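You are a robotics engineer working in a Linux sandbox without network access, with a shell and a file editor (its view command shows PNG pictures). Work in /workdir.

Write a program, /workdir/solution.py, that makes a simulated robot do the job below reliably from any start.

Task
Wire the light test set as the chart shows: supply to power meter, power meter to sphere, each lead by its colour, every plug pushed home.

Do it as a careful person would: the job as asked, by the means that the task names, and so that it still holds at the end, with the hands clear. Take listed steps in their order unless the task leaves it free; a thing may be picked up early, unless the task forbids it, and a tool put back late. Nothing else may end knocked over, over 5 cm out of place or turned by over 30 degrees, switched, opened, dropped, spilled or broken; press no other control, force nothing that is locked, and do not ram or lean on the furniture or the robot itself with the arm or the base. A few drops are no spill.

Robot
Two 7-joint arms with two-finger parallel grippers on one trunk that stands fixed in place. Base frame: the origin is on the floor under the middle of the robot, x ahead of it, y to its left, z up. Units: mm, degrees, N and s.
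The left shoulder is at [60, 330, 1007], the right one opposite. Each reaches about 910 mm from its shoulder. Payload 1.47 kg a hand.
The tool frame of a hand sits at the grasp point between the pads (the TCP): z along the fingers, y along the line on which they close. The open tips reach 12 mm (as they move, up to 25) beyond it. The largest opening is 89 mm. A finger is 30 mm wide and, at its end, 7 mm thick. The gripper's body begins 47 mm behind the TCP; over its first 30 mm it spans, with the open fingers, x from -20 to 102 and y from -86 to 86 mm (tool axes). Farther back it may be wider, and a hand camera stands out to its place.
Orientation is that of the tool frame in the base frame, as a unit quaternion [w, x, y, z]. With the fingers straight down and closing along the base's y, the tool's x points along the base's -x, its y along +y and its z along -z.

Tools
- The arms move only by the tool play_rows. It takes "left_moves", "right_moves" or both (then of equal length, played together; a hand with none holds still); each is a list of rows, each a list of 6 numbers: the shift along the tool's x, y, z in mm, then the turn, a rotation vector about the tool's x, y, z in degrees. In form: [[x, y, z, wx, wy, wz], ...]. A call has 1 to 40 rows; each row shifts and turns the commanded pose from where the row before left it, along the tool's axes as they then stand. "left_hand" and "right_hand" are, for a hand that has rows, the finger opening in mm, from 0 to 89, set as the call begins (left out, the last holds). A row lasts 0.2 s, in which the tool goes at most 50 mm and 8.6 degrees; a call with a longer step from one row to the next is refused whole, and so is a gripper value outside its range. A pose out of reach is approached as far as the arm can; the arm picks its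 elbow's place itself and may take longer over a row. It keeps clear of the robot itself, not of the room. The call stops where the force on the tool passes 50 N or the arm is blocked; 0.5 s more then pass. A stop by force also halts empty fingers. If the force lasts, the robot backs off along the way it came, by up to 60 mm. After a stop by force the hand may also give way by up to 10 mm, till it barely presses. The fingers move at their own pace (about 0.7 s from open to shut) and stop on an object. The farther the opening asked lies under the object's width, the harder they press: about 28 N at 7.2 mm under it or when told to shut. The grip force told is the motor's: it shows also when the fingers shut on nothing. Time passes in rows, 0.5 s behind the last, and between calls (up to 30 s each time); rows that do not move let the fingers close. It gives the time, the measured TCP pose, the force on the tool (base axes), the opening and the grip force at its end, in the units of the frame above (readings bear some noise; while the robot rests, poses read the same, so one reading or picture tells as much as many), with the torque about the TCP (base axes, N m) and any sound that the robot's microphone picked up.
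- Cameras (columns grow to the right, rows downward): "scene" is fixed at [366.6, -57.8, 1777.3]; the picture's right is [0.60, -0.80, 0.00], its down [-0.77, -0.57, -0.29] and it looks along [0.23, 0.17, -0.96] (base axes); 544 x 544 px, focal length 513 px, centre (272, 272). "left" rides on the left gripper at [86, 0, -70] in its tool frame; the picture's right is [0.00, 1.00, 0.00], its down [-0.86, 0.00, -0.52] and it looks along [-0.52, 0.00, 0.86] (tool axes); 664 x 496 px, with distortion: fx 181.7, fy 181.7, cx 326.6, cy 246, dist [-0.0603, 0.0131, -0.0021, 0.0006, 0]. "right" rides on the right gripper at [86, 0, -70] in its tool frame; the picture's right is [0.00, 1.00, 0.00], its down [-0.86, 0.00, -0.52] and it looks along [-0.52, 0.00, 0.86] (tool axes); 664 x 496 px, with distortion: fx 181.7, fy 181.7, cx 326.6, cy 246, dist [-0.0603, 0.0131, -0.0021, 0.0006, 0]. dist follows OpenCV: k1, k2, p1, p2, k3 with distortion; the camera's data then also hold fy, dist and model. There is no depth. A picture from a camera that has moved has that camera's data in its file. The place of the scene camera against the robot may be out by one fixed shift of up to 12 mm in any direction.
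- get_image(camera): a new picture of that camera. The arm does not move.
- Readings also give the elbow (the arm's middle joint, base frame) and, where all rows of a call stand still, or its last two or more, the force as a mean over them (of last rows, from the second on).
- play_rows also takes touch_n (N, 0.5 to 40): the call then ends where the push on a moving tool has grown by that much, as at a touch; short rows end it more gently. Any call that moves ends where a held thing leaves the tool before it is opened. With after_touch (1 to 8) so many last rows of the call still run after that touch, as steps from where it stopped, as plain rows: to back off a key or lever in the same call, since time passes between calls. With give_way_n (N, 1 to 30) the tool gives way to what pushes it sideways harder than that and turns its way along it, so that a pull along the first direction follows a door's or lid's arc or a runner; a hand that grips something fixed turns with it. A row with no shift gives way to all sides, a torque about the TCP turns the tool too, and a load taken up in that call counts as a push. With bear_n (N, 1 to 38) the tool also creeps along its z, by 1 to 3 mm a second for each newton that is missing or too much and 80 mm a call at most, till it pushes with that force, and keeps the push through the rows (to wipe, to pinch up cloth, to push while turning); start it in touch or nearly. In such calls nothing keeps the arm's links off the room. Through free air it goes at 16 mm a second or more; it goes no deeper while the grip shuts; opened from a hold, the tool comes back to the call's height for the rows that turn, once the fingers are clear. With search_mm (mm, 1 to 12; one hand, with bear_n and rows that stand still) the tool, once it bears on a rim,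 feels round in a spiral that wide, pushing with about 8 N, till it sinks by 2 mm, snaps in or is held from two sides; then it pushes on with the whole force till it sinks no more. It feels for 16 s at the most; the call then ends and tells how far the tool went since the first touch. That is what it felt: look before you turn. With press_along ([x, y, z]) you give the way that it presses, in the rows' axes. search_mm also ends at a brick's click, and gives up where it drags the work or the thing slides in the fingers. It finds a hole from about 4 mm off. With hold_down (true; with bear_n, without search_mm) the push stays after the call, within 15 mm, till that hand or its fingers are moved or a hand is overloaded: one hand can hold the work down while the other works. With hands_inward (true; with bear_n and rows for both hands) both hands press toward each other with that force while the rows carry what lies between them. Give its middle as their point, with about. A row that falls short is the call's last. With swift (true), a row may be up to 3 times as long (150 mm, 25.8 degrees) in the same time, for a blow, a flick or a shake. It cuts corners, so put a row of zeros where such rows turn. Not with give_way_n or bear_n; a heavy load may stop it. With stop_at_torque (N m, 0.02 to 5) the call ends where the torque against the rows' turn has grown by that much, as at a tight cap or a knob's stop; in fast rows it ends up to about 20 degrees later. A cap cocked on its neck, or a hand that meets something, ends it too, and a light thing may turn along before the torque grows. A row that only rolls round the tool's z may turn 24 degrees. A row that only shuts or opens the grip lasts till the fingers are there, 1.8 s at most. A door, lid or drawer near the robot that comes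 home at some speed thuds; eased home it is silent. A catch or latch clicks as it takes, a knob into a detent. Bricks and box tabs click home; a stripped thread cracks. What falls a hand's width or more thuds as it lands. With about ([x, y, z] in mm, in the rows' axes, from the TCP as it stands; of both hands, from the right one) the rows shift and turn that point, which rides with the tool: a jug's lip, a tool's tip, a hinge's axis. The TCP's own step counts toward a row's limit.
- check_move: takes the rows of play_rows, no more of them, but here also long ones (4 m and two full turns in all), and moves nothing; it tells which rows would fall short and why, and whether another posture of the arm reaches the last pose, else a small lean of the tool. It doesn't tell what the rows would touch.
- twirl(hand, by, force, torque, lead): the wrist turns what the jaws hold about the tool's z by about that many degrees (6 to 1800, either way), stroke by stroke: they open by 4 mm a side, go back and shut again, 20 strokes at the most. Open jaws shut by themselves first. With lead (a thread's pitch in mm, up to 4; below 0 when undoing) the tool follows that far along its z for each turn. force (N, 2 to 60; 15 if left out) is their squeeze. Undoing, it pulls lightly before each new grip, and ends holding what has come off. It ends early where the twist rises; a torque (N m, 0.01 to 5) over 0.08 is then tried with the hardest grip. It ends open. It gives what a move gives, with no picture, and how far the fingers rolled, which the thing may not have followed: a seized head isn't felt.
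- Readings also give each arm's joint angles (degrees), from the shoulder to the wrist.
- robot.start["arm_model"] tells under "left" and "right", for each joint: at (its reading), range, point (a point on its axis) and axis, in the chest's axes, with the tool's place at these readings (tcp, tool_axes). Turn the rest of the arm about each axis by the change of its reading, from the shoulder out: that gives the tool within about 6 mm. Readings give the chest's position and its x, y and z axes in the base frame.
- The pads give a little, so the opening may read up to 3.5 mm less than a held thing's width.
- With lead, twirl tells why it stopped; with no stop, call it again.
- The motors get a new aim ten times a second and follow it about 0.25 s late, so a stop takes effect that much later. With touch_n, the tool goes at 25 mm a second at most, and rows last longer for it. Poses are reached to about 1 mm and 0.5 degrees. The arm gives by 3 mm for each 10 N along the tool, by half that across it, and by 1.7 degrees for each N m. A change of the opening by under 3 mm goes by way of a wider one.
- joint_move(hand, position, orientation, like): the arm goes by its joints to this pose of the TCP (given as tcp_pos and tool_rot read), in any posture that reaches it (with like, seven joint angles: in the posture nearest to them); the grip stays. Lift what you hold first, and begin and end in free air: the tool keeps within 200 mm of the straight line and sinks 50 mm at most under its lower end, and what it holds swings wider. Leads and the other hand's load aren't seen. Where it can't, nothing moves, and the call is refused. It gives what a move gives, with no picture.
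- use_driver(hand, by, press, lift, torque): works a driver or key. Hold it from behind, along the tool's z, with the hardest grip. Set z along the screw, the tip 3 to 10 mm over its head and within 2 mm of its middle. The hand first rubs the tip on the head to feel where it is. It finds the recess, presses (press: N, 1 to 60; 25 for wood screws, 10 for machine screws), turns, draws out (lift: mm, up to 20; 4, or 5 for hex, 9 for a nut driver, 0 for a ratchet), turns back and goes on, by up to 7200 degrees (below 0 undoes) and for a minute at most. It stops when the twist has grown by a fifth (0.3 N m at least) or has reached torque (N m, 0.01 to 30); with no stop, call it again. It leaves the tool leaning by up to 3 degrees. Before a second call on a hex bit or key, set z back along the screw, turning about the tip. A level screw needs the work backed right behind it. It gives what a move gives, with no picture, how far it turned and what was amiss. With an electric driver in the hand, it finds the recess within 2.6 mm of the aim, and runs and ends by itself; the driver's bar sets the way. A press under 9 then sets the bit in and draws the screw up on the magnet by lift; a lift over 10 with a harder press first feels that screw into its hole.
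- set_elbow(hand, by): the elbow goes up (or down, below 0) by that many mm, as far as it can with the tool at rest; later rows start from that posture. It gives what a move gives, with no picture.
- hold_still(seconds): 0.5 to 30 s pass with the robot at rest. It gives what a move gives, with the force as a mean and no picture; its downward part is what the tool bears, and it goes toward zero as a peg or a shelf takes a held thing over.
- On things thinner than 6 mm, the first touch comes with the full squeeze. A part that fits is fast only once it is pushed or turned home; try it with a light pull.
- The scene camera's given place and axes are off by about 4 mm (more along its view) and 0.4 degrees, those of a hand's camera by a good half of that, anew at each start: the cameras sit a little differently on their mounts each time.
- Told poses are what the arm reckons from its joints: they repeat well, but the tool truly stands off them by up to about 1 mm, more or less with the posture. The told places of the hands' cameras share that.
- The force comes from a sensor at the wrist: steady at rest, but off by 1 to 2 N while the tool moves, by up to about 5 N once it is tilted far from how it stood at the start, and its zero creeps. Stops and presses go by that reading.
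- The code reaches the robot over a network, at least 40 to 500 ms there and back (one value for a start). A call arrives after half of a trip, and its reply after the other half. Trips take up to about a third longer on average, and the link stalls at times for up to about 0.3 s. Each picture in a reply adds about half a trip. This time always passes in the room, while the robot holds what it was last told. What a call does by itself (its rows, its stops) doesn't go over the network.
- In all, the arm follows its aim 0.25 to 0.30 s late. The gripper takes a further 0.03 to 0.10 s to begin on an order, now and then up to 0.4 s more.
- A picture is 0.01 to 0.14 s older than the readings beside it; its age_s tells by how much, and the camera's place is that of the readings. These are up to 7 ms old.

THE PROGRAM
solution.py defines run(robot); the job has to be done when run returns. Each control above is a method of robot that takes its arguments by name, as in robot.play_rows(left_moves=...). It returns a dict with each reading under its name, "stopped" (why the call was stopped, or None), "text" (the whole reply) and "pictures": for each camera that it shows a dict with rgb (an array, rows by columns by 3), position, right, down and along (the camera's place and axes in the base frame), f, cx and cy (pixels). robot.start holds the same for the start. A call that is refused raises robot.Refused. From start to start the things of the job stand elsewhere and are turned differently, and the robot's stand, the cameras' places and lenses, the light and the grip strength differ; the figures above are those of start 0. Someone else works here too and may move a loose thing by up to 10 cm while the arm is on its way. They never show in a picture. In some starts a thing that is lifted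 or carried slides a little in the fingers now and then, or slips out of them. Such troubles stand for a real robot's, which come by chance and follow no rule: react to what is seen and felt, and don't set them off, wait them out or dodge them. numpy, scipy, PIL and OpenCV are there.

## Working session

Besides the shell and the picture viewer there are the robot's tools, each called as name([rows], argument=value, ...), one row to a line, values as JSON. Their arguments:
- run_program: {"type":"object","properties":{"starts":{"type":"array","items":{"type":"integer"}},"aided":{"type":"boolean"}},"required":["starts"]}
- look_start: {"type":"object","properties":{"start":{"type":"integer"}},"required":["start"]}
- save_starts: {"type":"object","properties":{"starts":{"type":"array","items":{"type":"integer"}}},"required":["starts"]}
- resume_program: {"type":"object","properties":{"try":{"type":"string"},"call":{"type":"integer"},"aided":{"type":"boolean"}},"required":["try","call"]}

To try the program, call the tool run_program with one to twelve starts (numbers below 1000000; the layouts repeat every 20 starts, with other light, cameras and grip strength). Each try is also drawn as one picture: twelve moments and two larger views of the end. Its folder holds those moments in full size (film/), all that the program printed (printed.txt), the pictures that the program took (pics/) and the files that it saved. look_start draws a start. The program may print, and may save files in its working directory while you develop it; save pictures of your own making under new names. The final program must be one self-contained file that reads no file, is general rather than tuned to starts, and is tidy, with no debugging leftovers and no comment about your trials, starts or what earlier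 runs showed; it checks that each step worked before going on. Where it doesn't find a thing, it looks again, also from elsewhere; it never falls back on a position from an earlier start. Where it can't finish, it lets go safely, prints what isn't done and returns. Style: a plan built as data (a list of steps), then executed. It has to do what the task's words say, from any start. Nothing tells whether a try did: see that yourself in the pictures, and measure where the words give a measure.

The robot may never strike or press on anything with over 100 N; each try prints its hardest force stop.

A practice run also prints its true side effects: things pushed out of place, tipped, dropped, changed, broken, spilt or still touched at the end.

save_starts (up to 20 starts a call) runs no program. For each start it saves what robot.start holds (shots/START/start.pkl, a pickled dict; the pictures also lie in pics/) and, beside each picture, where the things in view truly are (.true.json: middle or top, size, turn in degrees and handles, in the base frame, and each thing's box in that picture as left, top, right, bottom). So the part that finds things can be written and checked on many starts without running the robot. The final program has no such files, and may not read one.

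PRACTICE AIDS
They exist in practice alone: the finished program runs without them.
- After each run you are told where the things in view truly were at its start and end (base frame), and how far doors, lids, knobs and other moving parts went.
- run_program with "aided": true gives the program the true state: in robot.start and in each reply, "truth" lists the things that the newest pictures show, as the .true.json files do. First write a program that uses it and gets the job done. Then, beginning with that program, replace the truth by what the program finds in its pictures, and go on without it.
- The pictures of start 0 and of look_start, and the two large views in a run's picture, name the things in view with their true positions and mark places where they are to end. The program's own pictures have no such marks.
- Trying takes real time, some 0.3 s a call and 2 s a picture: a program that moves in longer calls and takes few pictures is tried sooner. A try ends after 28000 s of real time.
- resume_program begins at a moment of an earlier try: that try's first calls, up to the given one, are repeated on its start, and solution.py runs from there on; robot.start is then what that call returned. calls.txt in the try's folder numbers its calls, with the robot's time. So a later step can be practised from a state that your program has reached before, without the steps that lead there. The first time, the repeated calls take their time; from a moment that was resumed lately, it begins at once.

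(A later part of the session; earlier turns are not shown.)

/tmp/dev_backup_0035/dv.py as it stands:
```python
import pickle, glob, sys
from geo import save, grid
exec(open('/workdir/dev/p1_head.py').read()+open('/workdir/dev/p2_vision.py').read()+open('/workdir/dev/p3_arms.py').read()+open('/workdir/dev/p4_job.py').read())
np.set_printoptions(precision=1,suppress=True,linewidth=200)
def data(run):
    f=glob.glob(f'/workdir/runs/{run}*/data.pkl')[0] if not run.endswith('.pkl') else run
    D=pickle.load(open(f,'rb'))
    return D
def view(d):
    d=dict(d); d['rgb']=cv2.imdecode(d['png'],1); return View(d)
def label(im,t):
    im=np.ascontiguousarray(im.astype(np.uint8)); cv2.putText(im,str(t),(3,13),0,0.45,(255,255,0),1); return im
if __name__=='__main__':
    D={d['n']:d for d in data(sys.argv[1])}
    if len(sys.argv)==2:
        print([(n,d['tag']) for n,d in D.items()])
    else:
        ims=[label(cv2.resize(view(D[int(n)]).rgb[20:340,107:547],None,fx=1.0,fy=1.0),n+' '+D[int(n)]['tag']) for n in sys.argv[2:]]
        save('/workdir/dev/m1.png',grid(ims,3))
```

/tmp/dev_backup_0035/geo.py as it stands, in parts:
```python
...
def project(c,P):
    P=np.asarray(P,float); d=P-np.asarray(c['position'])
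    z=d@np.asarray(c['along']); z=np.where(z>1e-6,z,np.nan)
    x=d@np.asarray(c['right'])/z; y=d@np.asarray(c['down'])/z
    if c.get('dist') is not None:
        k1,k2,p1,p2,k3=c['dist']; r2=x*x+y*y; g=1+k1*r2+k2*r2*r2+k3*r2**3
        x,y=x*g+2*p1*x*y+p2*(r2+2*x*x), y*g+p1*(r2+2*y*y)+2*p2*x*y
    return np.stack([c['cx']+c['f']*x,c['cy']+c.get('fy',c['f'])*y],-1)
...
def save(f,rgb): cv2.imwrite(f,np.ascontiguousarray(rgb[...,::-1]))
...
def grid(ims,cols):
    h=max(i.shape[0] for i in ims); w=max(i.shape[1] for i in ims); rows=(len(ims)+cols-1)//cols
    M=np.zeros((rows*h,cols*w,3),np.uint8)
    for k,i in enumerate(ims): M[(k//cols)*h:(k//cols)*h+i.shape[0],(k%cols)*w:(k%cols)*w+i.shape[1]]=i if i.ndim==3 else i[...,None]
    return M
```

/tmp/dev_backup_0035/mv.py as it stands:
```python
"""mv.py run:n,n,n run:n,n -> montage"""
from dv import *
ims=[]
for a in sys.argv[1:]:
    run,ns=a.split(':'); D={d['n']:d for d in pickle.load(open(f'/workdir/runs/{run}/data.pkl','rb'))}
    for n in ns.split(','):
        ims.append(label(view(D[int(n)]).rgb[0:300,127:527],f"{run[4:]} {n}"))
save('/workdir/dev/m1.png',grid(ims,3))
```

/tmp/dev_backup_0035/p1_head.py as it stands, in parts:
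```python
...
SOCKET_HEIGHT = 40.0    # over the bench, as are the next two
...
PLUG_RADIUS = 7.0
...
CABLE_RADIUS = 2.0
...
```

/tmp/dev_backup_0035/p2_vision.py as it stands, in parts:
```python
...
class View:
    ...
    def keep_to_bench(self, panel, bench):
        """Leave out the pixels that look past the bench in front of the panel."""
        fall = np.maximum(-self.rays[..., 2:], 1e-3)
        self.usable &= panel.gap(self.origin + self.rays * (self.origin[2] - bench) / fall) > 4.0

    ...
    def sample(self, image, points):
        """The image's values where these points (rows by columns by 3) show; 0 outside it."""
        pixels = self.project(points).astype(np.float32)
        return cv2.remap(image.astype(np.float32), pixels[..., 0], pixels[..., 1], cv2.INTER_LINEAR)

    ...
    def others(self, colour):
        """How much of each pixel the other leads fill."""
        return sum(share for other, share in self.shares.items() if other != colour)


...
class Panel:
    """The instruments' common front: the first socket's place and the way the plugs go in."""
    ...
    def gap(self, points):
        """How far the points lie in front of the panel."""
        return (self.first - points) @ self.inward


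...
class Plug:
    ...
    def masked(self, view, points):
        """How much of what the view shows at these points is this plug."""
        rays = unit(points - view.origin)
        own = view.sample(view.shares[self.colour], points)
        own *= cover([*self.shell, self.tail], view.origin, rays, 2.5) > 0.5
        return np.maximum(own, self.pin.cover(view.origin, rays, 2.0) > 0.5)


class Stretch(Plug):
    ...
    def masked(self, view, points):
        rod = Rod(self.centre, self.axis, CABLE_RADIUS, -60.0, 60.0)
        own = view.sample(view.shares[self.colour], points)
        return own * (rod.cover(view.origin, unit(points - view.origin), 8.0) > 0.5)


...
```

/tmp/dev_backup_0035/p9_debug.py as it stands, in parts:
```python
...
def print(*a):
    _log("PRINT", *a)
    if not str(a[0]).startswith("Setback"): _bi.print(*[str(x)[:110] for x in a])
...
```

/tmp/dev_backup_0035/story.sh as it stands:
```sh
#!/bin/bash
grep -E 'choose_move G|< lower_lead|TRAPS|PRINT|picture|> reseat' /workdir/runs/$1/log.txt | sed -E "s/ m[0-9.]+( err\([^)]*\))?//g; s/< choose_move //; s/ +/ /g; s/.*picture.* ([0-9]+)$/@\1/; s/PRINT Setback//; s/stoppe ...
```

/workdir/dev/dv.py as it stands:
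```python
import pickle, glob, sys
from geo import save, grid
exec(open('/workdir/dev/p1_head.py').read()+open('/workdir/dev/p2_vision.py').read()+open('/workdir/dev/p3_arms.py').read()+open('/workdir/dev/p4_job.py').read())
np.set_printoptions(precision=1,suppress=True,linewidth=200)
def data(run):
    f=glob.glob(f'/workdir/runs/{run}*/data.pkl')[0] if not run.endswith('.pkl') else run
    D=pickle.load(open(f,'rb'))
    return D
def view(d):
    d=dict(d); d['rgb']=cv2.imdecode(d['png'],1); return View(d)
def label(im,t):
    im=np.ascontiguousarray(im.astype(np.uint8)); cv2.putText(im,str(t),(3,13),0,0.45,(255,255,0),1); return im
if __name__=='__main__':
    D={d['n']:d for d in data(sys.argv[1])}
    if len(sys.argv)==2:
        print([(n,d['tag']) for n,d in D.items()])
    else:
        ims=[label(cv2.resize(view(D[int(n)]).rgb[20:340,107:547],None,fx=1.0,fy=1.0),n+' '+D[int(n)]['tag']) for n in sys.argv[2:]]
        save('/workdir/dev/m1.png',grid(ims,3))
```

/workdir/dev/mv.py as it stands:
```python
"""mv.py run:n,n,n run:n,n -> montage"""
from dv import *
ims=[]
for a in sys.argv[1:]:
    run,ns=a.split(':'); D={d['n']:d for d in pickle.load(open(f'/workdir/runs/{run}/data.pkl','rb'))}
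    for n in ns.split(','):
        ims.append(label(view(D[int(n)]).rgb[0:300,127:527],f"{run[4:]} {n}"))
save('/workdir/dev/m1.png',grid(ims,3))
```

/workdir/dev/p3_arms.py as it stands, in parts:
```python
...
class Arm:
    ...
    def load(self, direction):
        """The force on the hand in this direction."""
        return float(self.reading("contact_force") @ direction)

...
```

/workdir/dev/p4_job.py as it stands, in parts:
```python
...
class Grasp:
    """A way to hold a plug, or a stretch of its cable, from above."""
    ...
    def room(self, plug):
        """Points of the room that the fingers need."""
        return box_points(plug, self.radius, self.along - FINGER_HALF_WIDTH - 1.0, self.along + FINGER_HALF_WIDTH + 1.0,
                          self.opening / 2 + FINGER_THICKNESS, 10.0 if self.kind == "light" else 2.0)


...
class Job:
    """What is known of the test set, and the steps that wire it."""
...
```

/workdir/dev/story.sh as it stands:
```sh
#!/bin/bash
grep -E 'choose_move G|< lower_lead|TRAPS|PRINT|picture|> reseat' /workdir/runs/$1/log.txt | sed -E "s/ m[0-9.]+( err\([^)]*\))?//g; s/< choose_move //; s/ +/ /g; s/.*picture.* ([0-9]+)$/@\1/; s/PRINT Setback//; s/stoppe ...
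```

View /workdir/runs/017_start78/film.png

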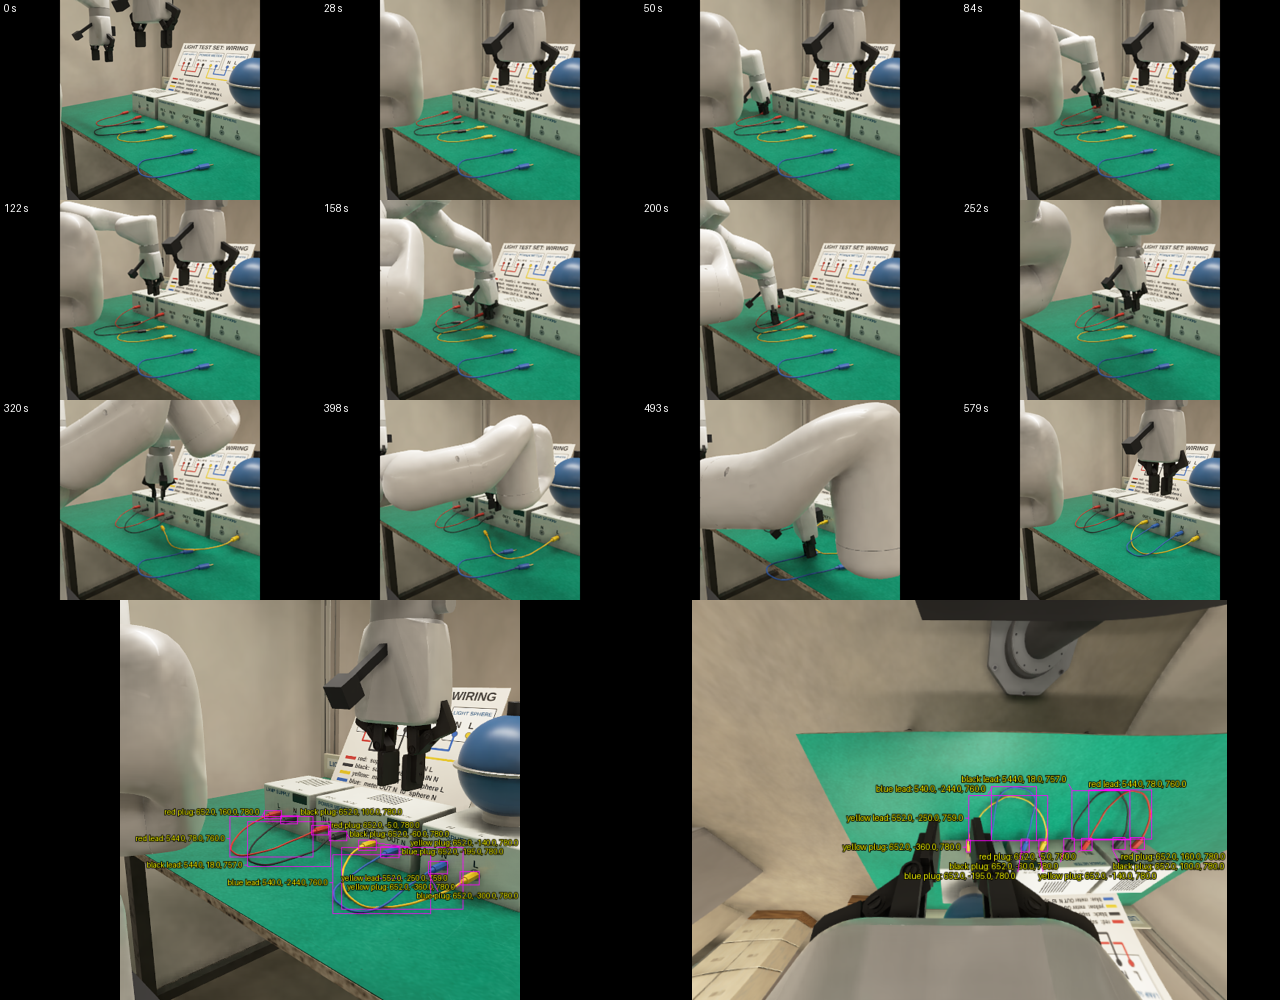

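```bash
cd /workdir/dev && grep -A4 search_mm ../runs/017_start77/log.txt | grep -B1 -A4 -v snap | grep -A4 'search_mm' | grep -v '^--' | awk '/search_mm/ && !/snap/ {c=5} c-->0' | cut -c1-330; ./story.sh 016_start62 | sed -n 1,12p;  ./story.sh 017_start73 | sed -n 1,10p; ./story.sh 017_start78 | sed -n 5,14p
```

```text
[  75.2]     #40 play_rows l 5 {'bear_n': 18.0, 'search_mm': 5.0} p [638.2  44.2 802.7] ytr [-0.   8.   1.5] F [-0.7  0.  -0.2] w 13.6 J [ -13   59 -120] stopped in row 5 (left hand): it sank and bears again, or is held from the left tool went since the first touch: [5.6, -0.5, 1.2]
[  77.0]     #41 play_rows l 5 {'bear_n': 26.0} p [641.2  43.4 801.1] ytr [-0.1  6.7  2.2] F [-24.6   8.3   5.7] w 14.0 J [ -11   60 -122]  heard: snap
[  79.0]     #42 play_rows l 6 {} p [640.8  43.7 800.6] ytr [-0.1  7.5  1.7] F [-4.9  1.8 -1.1] w 14.0 J [ -12   60 -121] 
[  80.1]     #43 play_rows l 2 {} p [640.8  44.  800.5] ytr [-0.1  7.6  1.6] F [-2.6  0.6 -3.3] w 14.0 J [ -12   60 -121] 
[  81.5]     #44 play_rows l 3 {} p [640.6  44.1 800.4] ytr [-0.1  7.8  1.4] F [ 3.9 -2.3 -6.6] w 13.6 J [ -13   59 -121] 
[ 414.1]     #201 play_rows r 5 {'bear_n': 18.0, 'search_mm': 5.0} p [ 635.6 -310.4  803.4] ytr [ 0.2  8.4 -0.4] F [-0.6  0.7 -1.1] w 14.0 J [ -51   49 -142] stopped in row 5 (right hand): it sank and bears again, or is held fro the right tool went since the first touch: [10.5, -0.3, 2.0]
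[ 416.1]     #202 play_rows r 5 {'bear_n': 26.0} p [ 640.4 -310.4  802.4] ytr [ 0.2  7.2 -0.6] F [-23.2  -1.7   6.3] w 14.0 J [ -49   50 -143]  heard: snap
[ 418.0]     #203 play_rows r 6 {} p [ 640.3 -310.5  802.1] ytr [ 0.1  7.5 -0.6] F [-3.8  0.1 -1.2] w 14.0 J [ -49   49 -143] 
[ 419.0]     #204 play_rows r 1 {} p [ 640.2 -310.5  802.1] ytr [ 0.1  7.7 -0.6] F [-0.2  0.7 -2.8] w 14.0 J [ -49   49 -143] 
[ 420.4]     #205 play_rows r 3 {} p [ 640.2 -310.5  802. ] ytr [ 0.1  7.8 -0.5] F [ 3.4  1.  -4.2] w 14.0 J [ -49   49 -143] 
@5 @10 @12 @16 @22 @25
[ 40.2] < lower_lead red @30
[ 48.0] G(firm o26 t10 a-5 c1.2 r0) cost 0 back 0 <black [ 582.7 -126.3 747.6] -10> to [ 580.8 -109.3 780.6] 0 @38 @50 @53
[ 90.5] G(firm o26 t10 a-5 c1.2 r0) cost 0 back 0 <black [598.6 -26.3 747.7] -10> to [580.7 50.7 780.7] 0 @61 @71 @74 @77 @80
[ 142.7] G(light o20 t4 a6 c4.8 r0) cost 98 back 0 <red [505.4 -56.7 747.4] -19> to [528.1 -33.5 759.4] -0 @93 @96 @99 @102
[ 179.7] G(firm o21 t10 a-12 c1.2 r0) cost 7 back 44 <red [541.9 39.9 747.4] -20> to [580.6 110.7 780.4] 0
[ 189.3] : the fingers did not come down on the bench. @113 @116 @119 @122
[ 211.7] G(light o20 t14 a-14 c4.8 r0) cost 98 back 46 <red [541.7 40. 747.4] -20> to [530.1 109.3 759.4] -0
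[ 224.7] : the fingers shut to 2.8 mm, which is not the width they went for. @134 @137 @140 @143
[ 245.4] G(cable o17 t2 a0 c0.5 r0) cost 124 back 0 <red [501. 56.7 742.4] -20> to [450.2 75. 745.4] -20 @157 @160
[ 281.4] G(firm o26 t10 a-5 c1.2 r0) cost 0 back 0 <red [492.2 60.4 747.4] -20> to [580.6 110.7 780.4] 0 @170 @180 @183
[ 332.5] G(firm o26 t10 a-5 c1.2 r0) cost 0 back 0 <red [528.9 -38. 747.4] -11> to [580.8 -54.3 780.4] 0 @193 @203 @206 @209 @212
@5 @10 @12 @16 @22 @25 @28
[ 40.9] G(firm o26 t10 a-5 c1.2 r0) cost 0 back 0 <black [587.7 -44.8 747.6] -3> to [582. -10.7 780.6] 0 @36 @46 @49
[ 82.4] G(firm o26 t10 a-5 c1.2 r0) cost 0 back 0 <black [593.9 56.4 747. ] -8> to [581.8 149.3 780. ] 0 @57 @67 @70 @73 @76
[ 128.7] G(firm o21 t10 a-5 c1.2 r0) cost 1 back 0 <red [562.4 135.7 747. ] -11> to [581.9 44.3 780. ] 0
[ 137.8] : the fingers did not come down on the bench. @86 @89 @92 @95
[ 156.5] G(light o26 t4 a6 c4.8 r0) cost 80 back 0 <red [562.9 139.8 747. ] -8> to [535.5 54. 759. ] -0
[ 169.5] : the fingers shut to 2.9 mm, which is not the width they went for. @107 @110 @113 @116
[ 188.0] G(cable o17 t2 a0 c0.5 r0) cost 124 back 0 <red [520.3 148.2 742. ] -7> to [466.8 155.1 745. ] -7 @130 @133
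[ 217.2] G(firm o26 t10 a-5 c1.2 r0) cost 0 back 0 <red [511.5 149.6 747.1] -7> to [581.9 44.3 780.1] 0 @141 @152 @155
[ 264.5] G(firm o26 t10 a-5 c1.2 r0) cost 0 back 0 <red [583.8 233.1 747.1] 15> to [581.7 209.3 780.1] 0 @163 @173 @179 @182 @185
[ 189.7] G(firm o26 t10 a-5 c1.2 r0) cost 0 back 0 <black [572.6 60.5 746.6] -34> to [583.9 99.5 779.6] 0 @109 @123 @131 @135
[ 252.9] TRAPS meter OUT L 17 [530.1 -13.6 743.6] @138
[ 255.1] G(firm o26 t10 a-5 c1.2 r0) cost 0 back 0 <yellow [ 557.1 -144.1 746.6] -28> to [ 586. -360.5 779.6] 0 @146 @156 @159
[ 304.1] G(firm o21 t10 a-12 c1.2 r0) cost 7 back 44 <yellow [603.7 -66.1 746.8] 56> to [ 585. -140.5 779.8] 0
[ 313.9] : the fingers did not come down on the bench. @169 @172 @175 @178
[ 333.0] G(light o20 t4 a-14 c4.8 r0) cost 98 back 46 <yellow [603.7 -66.7 746.8] 56> to [ 523.4 -105.9 758.8] 0
[ 346.5] : the fingers shut to 0.0 mm, which is not the width they went for. @190 @193 @196 @199
[ 365.6] G(cable o17 t2 a0 c0.5 r0) cost 124 back 0 <yellow [ 581.3 -103.9 741.8] 59> to [ 553.5 -150.2 744.8] 59 @213 @216 @219 @222
[ 401.4] G(firm o26 t10 a-5 c1.2 r0) cost 0 back 0 <yellow [ 576.1 -113.5 746.8] 58> to [ 585. -140.5 779.8] 0 @230 @240 @243 @246 @249
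[ 451.9] G(cable o17 t2 a0 c0.5 r0) cost 124 back 0 <blue [ 479.1 -254.4 741.8] -24> to [ 429.9 -232.4 744.8] -24 @263 @266
```

```bash
cd /workdir/dev && for r in 017_start73 017_start78 016_start62; do echo == $r; grep -B7 'fingers shut to' ../runs/$r/log.txt | cut -c1-200; done; python mv.py 017_start73:89,92,95 017_start78:172,175,178
```

```text
== 017_start73
[ 156.5] < choose_move G(light o26 t4 a6 c4.8 r0) cost 80 back 0 <red [562.9 139.8 747. ] -8 m0.02> to [535.5  54.  759. ] -0
[ 156.5] > take meter IN L
[ 159.5]     #97 play_rows l 5 {'left_hand': 26.0} p [567.7 138.7 830.9] ytr [-7.6  4.  -0.2] F [0.1 0.1 0.1] w 26.0 J [ -38   47 -132] 
[ 162.0]     #98 play_rows l 4 {'touch_n': 7.0} p [566.9 139.8 790.8] ytr [-7.6  4.  -0.2] F [ 0.1 -0.1  0.1] w 26.0 J [ -36   49 -130] 
[ 165.5]     #99 play_rows l 14 {'touch_n': 3.0} p [567.2 139.6 771.8] ytr [-7.5  4.  -0.2] F [0.7 0.  1. ] w 26.0 J [ -34   51 -129] 
[ 167.1]     #100 play_rows l 3 {'left_hand': 0.0} p [567.3 135.4 778.8] ytr [-7.8  3.9 -0.2] F [-1.7 -2.  11.4] w 2.9 J [ -34   51 -129] 
[ 169.5]     #101 play_rows l 3 {'left_hand': 26.0} p [566.9 134.4 779.8] ytr [-7.7  3.9 -0.2] F [ 0.   0.1 -0.1] w 26.0 J [ -34   50 -129] 
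[ 169.5] PRINT Setback: the fingers shut to 2.9 mm, which is not the width they went for.
== 017_start78
[ 333.0] < choose_move G(light o20 t4 a-14 c4.8 r0) cost 98 back 46 <yellow [603.7 -66.7 746.8] 56 m0.05> to [ 523.4 -105.9  758.8] 0
[ 333.0] > take meter OUT L
[ 336.9]     #180 play_rows r 11 {'right_hand': 20.0} p [594.7 -80.1 830.5] ytr [55.7  3.8  0.2] F [ 0.1  0.1 -0.1] w 20.0 J [ -30   64 -176] 
[ 339.5]     #181 play_rows r 3 {'touch_n': 7.0} p [595.1 -78.9 791.4] ytr [55.7  3.8 -0.3] F [0.  0.  0.2] w 20.0 J [ -29   66 -174] 
[ 343.2]     #182 play_rows r 14 {'touch_n': 3.0} p [594.9 -80.1 773. ] ytr [55.7  3.9 -0.2] F [0.4 0.2 1.3] w 20.0 J [ -28   67 -174] stopped in row 14 (right hand): the force on the tool changed by 
[ 344.6]     #183 play_rows r 3 {'right_hand': 0.0} p [595.6 -79.6 777.6] ytr [55.7  3.9 -0.4] F [-0.6 -1.1  7.1] w 0.0 J [ -28   67 -174] 
[ 346.5]     #184 play_rows r 3 {'right_hand': 20.0} p [595.5 -79.6 777.8] ytr [55.7  3.8 -0.3] F [ 0.2 -0.2  0. ] w 20.0 J [ -28   67 -174] 
[ 346.5] PRINT Setback: the fingers shut to 0.0 mm, which is not the width they went for.
== 016_start62
[ 211.7] < choose_move G(light o20 t14 a-14 c4.8 r0) cost 98 back 46 <red [541.7  40.  747.4] -20 m0.03> to [530.1 109.3 759.4] -0
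[ 211.7] > take supply L
[ 215.2]     #124 play_rows r 7 {'right_hand': 20.0} p [522.6  47.  833.1] ytr [-20.6  14.1  -0. ] F [-0.2  0.1  0.2] w 19.6 J [ -4  47 -81] 
[ 217.7]     #125 play_rows r 4 {'touch_n': 7.0} p [522.4  47.2 793. ] ytr [-20.5  14.1  -0. ] F [-0.2  0.2  0.2] w 19.6 J [ -2  50 -78] 
[ 221.2]     #126 play_rows r 14 {'touch_n': 3.0} p [523.1  47.  773.3] ytr [-20.5  14.1  -0. ] F [0.3 0.  1.2] w 19.6 J [ -1  52 -77] 
[ 222.7]     #127 play_rows r 3 {'right_hand': 0.0} p [522.7  47.8 777.3] ytr [-20.4  14.3   0.1] F [-1.6 -1.2  6.9] w 2.8 J [ -1  51 -77] 
[ 224.7]     #128 play_rows r 3 {'right_hand': 20.0} p [522.7  47.6 777.4] ytr [-20.4  14.3   0.1] F [-0.3  0.2  0.2] w 19.6 J [ -1  51 -77] 
[ 224.7] PRINT Setback: the fingers shut to 2.8 mm, which is not the width they went for.
```

View /workdir/dev/m1.png

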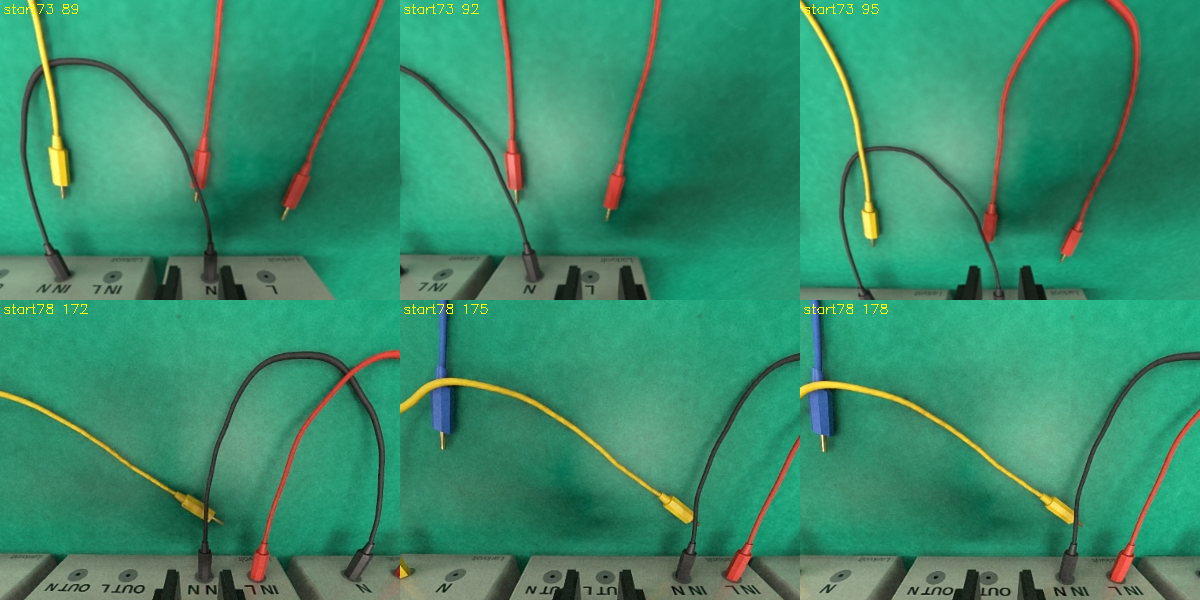

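```bash
cd /workdir/dev && cat dv.py; cat t_dark.py | head -50; cat stats.py
```

```text
import pickle, glob, sys
from geo import save, grid
exec(open('/workdir/dev/p1_head.py').read()+open('/workdir/dev/p2_vision.py').read()+open('/workdir/dev/p3_arms.py').read()+open('/workdir/dev/p4_job.py').read())
np.set_printoptions(precision=1,suppress=True,linewidth=200)
def data(run):
    f=glob.glob(f'/workdir/runs/{run}*/data.pkl')[0] if not run.endswith('.pkl') else run
    D=pickle.load(open(f,'rb'))
    return D
def view(d):
    d=dict(d); d['rgb']=cv2.imdecode(d['png'],1); return View(d)
def label(im,t):
    im=np.ascontiguousarray(im.astype(np.uint8)); cv2.putText(im,str(t),(3,13),0,0.45,(255,255,0),1); return im
if __name__=='__main__':
    D={d['n']:d for d in data(sys.argv[1])}
    if len(sys.argv)==2:
        print([(n,d['tag']) for n,d in D.items()])
    else:
        ims=[label(cv2.resize(view(D[int(n)]).rgb[20:340,107:547],None,fx=1.0,fy=1.0),n+' '+D[int(n)]['tag']) for n in sys.argv[2:]]
        save('/workdir/dev/m1.png',grid(ims,3))
from dv import *
import os
from multiprocessing import Pool
def dark(v):
    w=ndimage.binary_erosion(v.mat,iterations=2).astype(np.float32); V=v.rgb.max(axis=2)
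    V=cv2.GaussianBlur(v.rgb,(0,0),0.5).max(axis=2)
    s=[cv2.GaussianBlur(np.dstack([V*w,w]),(0,0),k) for k in (6,30)]; t=s[0]+0.02*s[1]+1e-6
    return V/(t[...,0]/t[...,1])
def one(r):
    out={c:[] for c in CHROMA}; cab={0:[],1:[]}
    for d in pickle.load(open(r+'/data.pkl','rb')):
        if d['tag']!='look_down' or not d['truth']: continue
        v=view(d); v.lens=(d['f'],d['fy'],d['cx'],d['cy']); P=Panel(d['first'],d['yaw']); v.keep_to_bench(P,d['bench'])
        q=dark(v)
        for t in d['truth']:
            if not t['name'].endswith(' plug') or t['centre'][2]>750: continue
            c=t['name'].split()[0]; p=Plug(c,np.array(t['centre'])-3*heading(t['yaw']+90),t['yaw']+90)
            if np.linalg.norm((p.centre-v.origin)[:2])>0.9*(v.origin[2]-747): continue
            pts=sheet(p.centre-5*p.axis,heading(p.yaw-90),p.axis,14,22,1.0)
            if v.sample(v.usable,pts).min()<.99 or v.sample(v.shares[c],pts).mean()<0.2: continue
            if c=='black':
                tr=trace_cable(v,p,90)
                if len(tr)>5:
                    pp=np.concatenate([sheet(s.centre,heading(s.yaw-90),s.axis,4,2,1.0) for s in tr]); ok=v.sample(v.usable,pp).min(axis=1)>.99
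                    if ok.any(): cab[int(d['tcp'][2]>880)].append(np.median(v.sample(q,pp).min(axis=1)[ok]))
                continue
            wide=sheet(p.centre-5*p.axis,heading(p.yaw-90),p.axis,30,20,1.0)
            if (v.sample(v.others(c),wide)>0.5).sum()>15: continue
            out[c].append(np.sort(v.sample(q,pts).ravel())[10])
    f=lambda a,g: f"{g(a):.2f}" if len(a) else '  - '
    return os.path.basename(r)+' own-min '+' '.join(c[0]+f(out[c],np.min) for c in ('red','yellow','blue'))+'  black cable close '+f(cab[0],np.median)+'/'+f(cab[0],np.max)+' high '+f(cab[1],np.median)+'/'+f(cab[1],np.max)
if __name__=='__main__':
    for l in Pool(4).map(one,sorted(glob.glob('/workdir/runs/01[234]_*'))): print(l)
import re,glob,sys,collections
S=collections.defaultdict(list)
for pat in sys.argv[1:]:
  for f in sorted(glob.glob(f'/workdir/runs/{pat}_*/log.txt')):
    cur=None
    for l in open(f):
        m=re.search(r'< choose_move G\((\w+) .*?cost (\d+)',l)
        if m or '> locate' in l or 'All four' in l:
            if cur: S[cur[0]].append((cur[1],'ok')); cur=None
        if m: cur=(m.group(1),int(m.group(2)))
        elif 'PRINT' in l and cur:
            S[cur[0]].append((cur[1],re.sub(r'.*(again|Setback): the ','',l)[:22].strip())); cur=None
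for k,v in S.items():
    print(k,len(v),'zero-cost ok',sum(1 for c,r in v if c==0 and r=='ok'))
    print('  ',', '.join(f"{c}{'' if r=='ok' else '!'+r}" for c,r in sorted(v) if c or r!='ok'))
```

```bash
cd /workdir/dev && cat > t_room.py <<'EOF'
from dv import *
import os
from multiprocessing import Pool
num=r'(-?[\d.]+)'
def cases(r):
    D={d['n']:d for d in pickle.load(open(r+'/data.pkl','rb'))}
    out=[]; pics=[]; cur=None; low=False
    for l in open(r+'/log.txt'):
        if '> locate' in l: pics=[]; cur=None
        if '> lower_lead' in l: low=True
        if '< lower_lead' in l or '> look_again' in l: low=False
        m=re.search(r'picture .* (\d+)$',l)
        if m and cur is None and not low: pics.append(int(m.group(1)))
        m=re.search(r'< choose_move G\((\w+) o(\d+) t(\d+) a(-?\d+) c([\d.]+) r(-?\d+)\) cost (\d+) back (\d+) <(\w+) \[\s*'+num+r'\s+'+num+r'\s+'+num+r'\s*\] (-?\d+)',l)
        if m:
            g=m.groups()
            cur=dict(run=os.path.basename(r),kind=g[0],grasp=(g[0],float(g[1]),float(g[2]),float(g[3]),float(g[4]),CABLE_RADIUS if g[0]=='cable' else PLUG_RADIUS),cost=int(g[6]),back=int(g[7]),colour=g[8],centre=np.array(g[9:12],float),yaw=float(g[12]),pics=[D[n] for n in pics if D[n]['tag']=='look_down'],res='ok')
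            out.append(cur)
        elif 'PRINT Setback' in l and cur and cur['res']=='ok':
            cur['res']=l.split('Setback: ')[1][:30].strip()
    return out
def mkview(d):
    v=view(d); v.lens=(d['f'],d['fy'],d['cx'],d['cy']); v.keep_to_bench(Panel(d['first'],d['yaw']),d['bench']); return v
def job_of(c):
    d=c['pics'][-1]; j=Job.__new__(Job); j.panel=Panel(d['first'],d['yaw']); j.bench=d['bench']; j.wired=d['wired']; return j
def thing_of(c): return (Stretch if c['kind']=='cable' else Plug)(c['colour'],c['centre'],c['yaw'])
if __name__=='__main__':
    C=[c for r in sorted(glob.glob('/workdir/runs/01[3-9]_*')) if 'start45' not in r or '017' in r for c in cases(r)]
    for c in C:
        for d in c['pics']: d.pop('truth',None)
    pickle.dump(C,open('/tmp/room.pkl','wb'))
    print(len(C),Counter((c['kind'],c['res']) for c in C))
    for i,c in enumerate(C):
        if c['res']!='ok': print(i,c['run'],c['grasp'][:4],c['cost'],c['back'],c['colour'],[d['n'] for d in c['pics']],c['res'])
EOF
python t_room.py; nproc
```

```text
469 Counter({('firm', 'ok'): 384, ('cable', 'ok'): 35, ('light', 'ok'): 17, ('firm', 'the fingers did not come down'): 13, ('firm', 'the right arm was stopped: sto'): 3, ('light', 'the right arm was stopped: sto'): 3, ('light', 'the left arm was stopped: stop'): 2, ('light', 'the fingers shut to 2.9 mm, wh'): 2, ('light', 'a finger came down on somethin'): 2, ('light', 'the fingers shut to 2.8 mm, wh'): 2, ('light', 'the fingers shut to 25.9 mm, w'): 1, ('firm', 'the plug does not sit right in'): 1, ('cable', 'the right arm was stopped: sto'): 1, ('firm', 'the left arm was stopped: stop'): 1, ('firm', 'the plug did not snap into sup'): 1, ('light', 'the fingers shut to 0.0 mm, wh'): 1})
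0 013_start20 ('light', 26.0, 4.0, 6.0) 80 0 red [21, 28, 31, 34] the fingers shut to 25.9 mm, w
16 013_start27 ('firm', 18.0, 10.0, -5.0) 95 0 yellow [185, 188, 191, 194] the fingers did not come down
18 013_start27 ('firm', 18.0, 15.0, -12.0) 11 0 yellow [236, 240, 243, 246] the plug does not sit right in
21 013_start27 ('cable', 17.0, 2.0, 0.0) 144 0 yellow [309, 312, 315, 318] the right arm was stopped: sto
23 013_start27 ('firm', 26.0, 10.0, -5.0) 0 0 yellow [355, 358] the fingers did not come down
37 013_start29 ('light', 26.0, 4.0, 6.0) 812 26 black [69, 72, 75, 78] the left arm was stopped: stop
74 013_start39 ('firm', 18.0, 10.0, -5.0) 119 0 red [68, 71, 74, 77] the fingers did not come down
93 014_start22 ('firm', 18.0, 10.0, -5.0) 29 0 red [94, 97, 100, 103] the fingers did not come down
94 014_start22 ('light', 20.0, 14.0, -14.0) 113 0 red [113, 116, 119, 122] the fingers shut to 2.9 mm, wh
108 014_start23 ('firm', 18.0, 10.0, -12.0) 8 0 blue [146, 149, 152, 155] the fingers did not come down
109 014_start23 ('light', 20.0, 4.0, -14.0) 80 0 blue [165, 168, 171, 174] a finger came down on somethin
161 014_start33 ('light', 26.0, 4.0, 6.0) 110 0 red [68, 71, 74, 77] the fingers shut to 2.8 mm, wh
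183 014_start38 ('firm', 26.0, 10.0, -12.0) 6 44 yellow [181, 184, 187, 190] the right arm was stopped: sto
184 014_start38 ('firm', 21.0, 10.0, -5.0) 1 0 yellow [209, 212, 215, 218] the fingers did not come down
187 014_start38 ('firm', 26.0, 10.0, -5.0) 0 0 yellow [273, 276, 279, 282] the left arm was stopped: stop
188 014_start38 ('firm', 26.0, 10.0, -5.0) 0 0 yellow [301, 306, 309, 312] the right arm was stopped: sto
189 014_start38 ('light', 26.0, 4.0, -5.0) 80 0 yellow [329, 332, 335, 338] the right arm was stopped: sto
190 014_start38 ('light', 26.0, 14.0, 6.0) 80 0 yellow [356, 359, 362, 365] the right arm was stopped: sto
233 015_start41 ('firm', 26.0, 10.0, -5.0) 0 0 black [72, 75] the plug did not snap into sup
251 015_start53 ('firm', 26.0, 10.0, -5.0) 0 0 red [69, 72, 75, 78] the fingers did not come down
252 015_start53 ('light', 26.0, 4.0, 6.0) 80 0 red [88, 91, 94, 97] the left arm was stopped: stop
257 015_start53 ('light', 26.0, 4.0, 6.0) 134 0 yellow [206, 209, 212, 215] the right arm was stopped: sto
258 015_start53 ('firm', 26.0, 10.0, -5.0) 108 0 yellow [231, 234, 237, 240] the right arm was stopped: sto
259 015_start53 ('firm', 26.0, 10.0, -5.0) 0 0 yellow [259, 262, 265, 268] the fingers did not come down
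290 016_start62 ('firm', 21.0, 10.0, -12.0) 7 44 red [93, 96, 99, 102] the fingers did not come down
291 016_start62 ('light', 20.0, 14.0, -14.0) 98 46 red [113, 116, 119, 122] the fingers shut to 2.8 mm, wh
304 016_start63 ('firm', 18.0, 10.0, -12.0) 8 0 blue [150, 153, 156, 159] the fingers did not come down
305 016_start63 ('light', 20.0, 4.0, -14.0) 80 0 blue [169, 172, 175, 178] a finger came down on somethin
403 017_start73 ('firm', 21.0, 10.0, -5.0) 1 0 red [67, 70, 73, 76] the fingers did not come down
404 017_start73 ('light', 26.0, 4.0, 6.0) 80 0 red [86, 89, 92, 95] the fingers shut to 2.9 mm, wh
452 017_start78 ('firm', 21.0, 10.0, -12.0) 7 44 yellow [156, 159] the fingers did not come down
453 017_start78 ('light', 20.0, 4.0, -14.0) 98 46 yellow [169, 172, 175, 178] the fingers shut to 0.0 mm, wh
461 017_start79 ('firm', 18.0, 10.0, -12.0) 62 0 red [68, 71, 74, 77] the fingers did not come down
2
```

```bash
cd /workdir/dev && cat > t_room2.py <<'EOF'
from t_room import *
C=pickle.load(open('/tmp/room.pkl','rb'))
def panel_of(i,extra=None):
    c=C[i]; th=thing_of(c); row=[];row2=[]
    g=Grasp(*c['grasp'])
    for d in c['pics'][-3:] if len(c['pics'])>2 else c['pics']+c['pics'][-1:]:
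        v=mkview(d); px=v.project(th.centre).astype(int); x,y=px
        sl=np.s_[max(y-35,0):max(y-35,0)+70,max(x-35,0):max(x-35,0)+70]
        up=lambda a: cv2.resize(np.ascontiguousarray(a[sl]).astype(np.uint8),(210,210),interpolation=cv2.INTER_NEAREST)
        s=v.shares
        m=np.dstack([s['red']+s['yellow']+s['black'],s['yellow']+s['black'],s['blue']+s['black']]).clip(0,1)*255
        row+= [label(up(v.rgb),f"{i} {d['n']}"),up(m)]
    return row
if __name__=='__main__':
    save('/workdir/dev/m1.png',grid([im for i in sys.argv[1:] for im in panel_of(int(i))],6))
EOF
python t_room2.py 403 452 304 290 251
```

```text
(no output)
```

View /workdir/dev/m1.png

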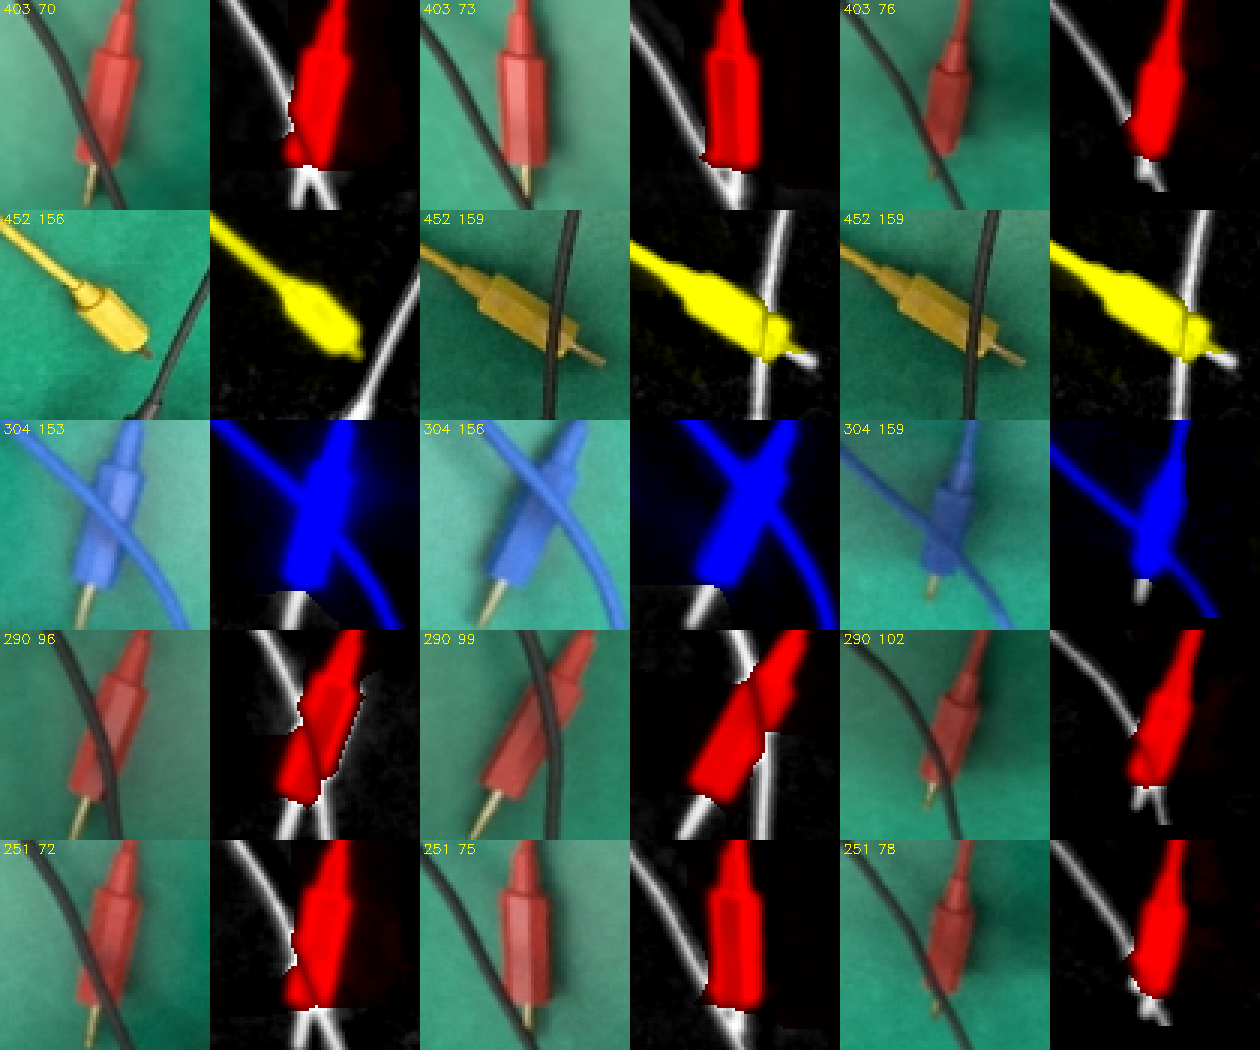

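```bash
cd /workdir/dev && cat > t_room3.py <<'EOF'
from t_room import *
C=pickle.load(open('/tmp/room.pkl','rb'))
def one(i):
    c=C[i]; th=thing_of(c); g=Grasp(*c['grasp']); j=job_of(c); V=[mkview(d) for d in c['pics']]
    room=g.room(th); gap=j.panel.gap(room); arch=np.maximum(SOCKET_HEIGHT+5-(gap-90)/3,17)
    P=room[room[:,2]<j.bench+arch][None]
    U=np.array([v.sample(v.usable,P)>.99 for v in V])[:,0]; F=np.array([v.sample(v.others(None),P) for v in V])[:,0]; M=np.array([th.masked(v,P) for v in V])[:,0]
    return dict(U=U,F=F.astype(np.float16),M=M.astype(np.float16),P=P[0].astype(np.float32))
if __name__=='__main__':
    R=Pool(2).map(one,range(len(C))); pickle.dump(R,open('/tmp/room3.pkl','wb'))
EOF
time python t_room3.py; cat > t_room4.py <<'EOF'
from t_room import *
C=pickle.load(open('/tmp/room.pkl','rb')); R=pickle.load(open('/tmp/room3.pkl','rb'))
def old(r):
    U,F,M=r['U'],r['F'],r['M']; return int(((~U|(F-M>.4)).all(0)&U.any(0)).sum())
def new(r,k=1):
    U,F,M=r['U'],r['F'],r['M']; free=(U&(F<=.4)).any(0); seen=(U&(F-M>.4)).sum(0)>=np.minimum(k,np.maximum(U.sum(0),1)); return int((seen&~free).sum())
for i,(c,r) in enumerate(zip(C,R)):
    a,b,d=old(r),new(r),new(r,2)
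    if c['res']!='ok' or (d>10 and d>a+5) or b>60: print(i,c['run'][4:],c['kind'],c['colour'],len(c['pics']),'old',a,'new',b,'two',d,c['res'])
ok=[(old(r),new(r),new(r,2)) for c,r in zip(C,R) if c['res']=='ok' and c['kind']=='firm']
print(np.percentile(ok,[50,75,90,95,98],axis=0))
EOF
python t_room4.py
```

```text
0 start20 light red 4 old 6 new 17 two 11 the fingers shut to 25.9 mm, w
16 start27 firm yellow 4 old 42 new 364 two 67 the fingers did not come down
18 start27 firm yellow 4 old 5 new 18 two 5 the plug does not sit right in
19 start27 light yellow 4 old 2 new 88 two 2 ok
21 start27 cable yellow 4 old 0 new 0 two 0 the right arm was stopped: sto
23 start27 firm yellow 2 old 1 new 102 two 1 the fingers did not come down
24 start27 light yellow 4 old 8 new 23 two 18 ok
25 start27 light yellow 4 old 23 new 142 two 34 ok
37 start29 light black 4 old 253 new 950 two 732 the left arm was stopped: stop
74 start39 firm red 4 old 31 new 74 two 54 the fingers did not come down
93 start22 firm red 4 old 11 new 169 two 53 the fingers did not come down
94 start22 light red 4 old 20 new 75 two 40 the fingers shut to 2.9 mm, wh
108 start23 firm blue 4 old 6 new 210 two 83 the fingers did not come down
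109 start23 light blue 4 old 8 new 215 two 87 a finger came down on somethin
112 start23 light yellow 4 old 19 new 25 two 25 ok
161 start33 light red 4 old 20 new 206 two 116 the fingers shut to 2.8 mm, wh
183 start38 firm yellow 4 old 5 new 319 two 62 the right arm was stopped: sto
184 start38 firm yellow 4 old 9 new 239 two 44 the fingers did not come down
187 start38 firm yellow 4 old 0 new 0 two 0 the left arm was stopped: stop
188 start38 firm yellow 4 old 0 new 434 two 8 the right arm was stopped: sto
189 start38 light yellow 4 old 0 new 67 two 0 the right arm was stopped: sto
190 start38 light yellow 4 old 0 new 0 two 0 the right arm was stopped: sto
217 start38 light yellow 4 old 5 new 63 two 58 ok
233 start41 firm black 2 old 0 new 0 two 0 the plug did not snap into sup
251 start53 firm red 4 old 9 new 135 two 35 the fingers did not come down
252 start53 light red 4 old 1 new 202 two 59 the left arm was stopped: stop
257 start53 light yellow 4 old 18 new 214 two 210 the right arm was stopped: sto
258 start53 firm yellow 4 old 25 new 226 two 87 the right arm was stopped: sto
259 start53 firm yellow 4 old 9 new 175 two 22 the fingers did not come down
290 start62 firm red 4 old 7 new 115 two 44 the fingers did not come down
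291 start62 light red 4 old 14 new 58 two 26 the fingers shut to 2.8 mm, wh
304 start63 firm blue 4 old 5 new 237 two 101 the fingers did not come down
305 start63 light blue 4 old 3 new 242 two 98 a finger came down on somethin
322 start65 light black 4 old 9 new 73 two 20 ok
403 start73 firm red 4 old 9 new 104 two 28 the fingers did not come down
404 start73 light red 4 old 0 new 159 two 38 the fingers shut to 2.9 mm, wh
412 start74 firm red 2 old 0 new 83 two 0 ok
437 start76 firm yellow 4 old 19 new 58 two 26 ok
452 start78 firm yellow 2 old 4 new 121 two 4 the fingers did not come down
453 start78 light yellow 4 old 12 new 95 two 36 the fingers shut to 0.0 mm, wh
461 start79 firm red 4 old 16 new 66 two 37 the fingers did not come down
[[0.  0.  0. ]
 [0.  0.  0. ]
 [0.  0.  0. ]
 [0.  4.  0. ]
 [6.3 9.  6.3]]
real	1m27.820s
user	2m45.833s
sys	0m6.842s
```

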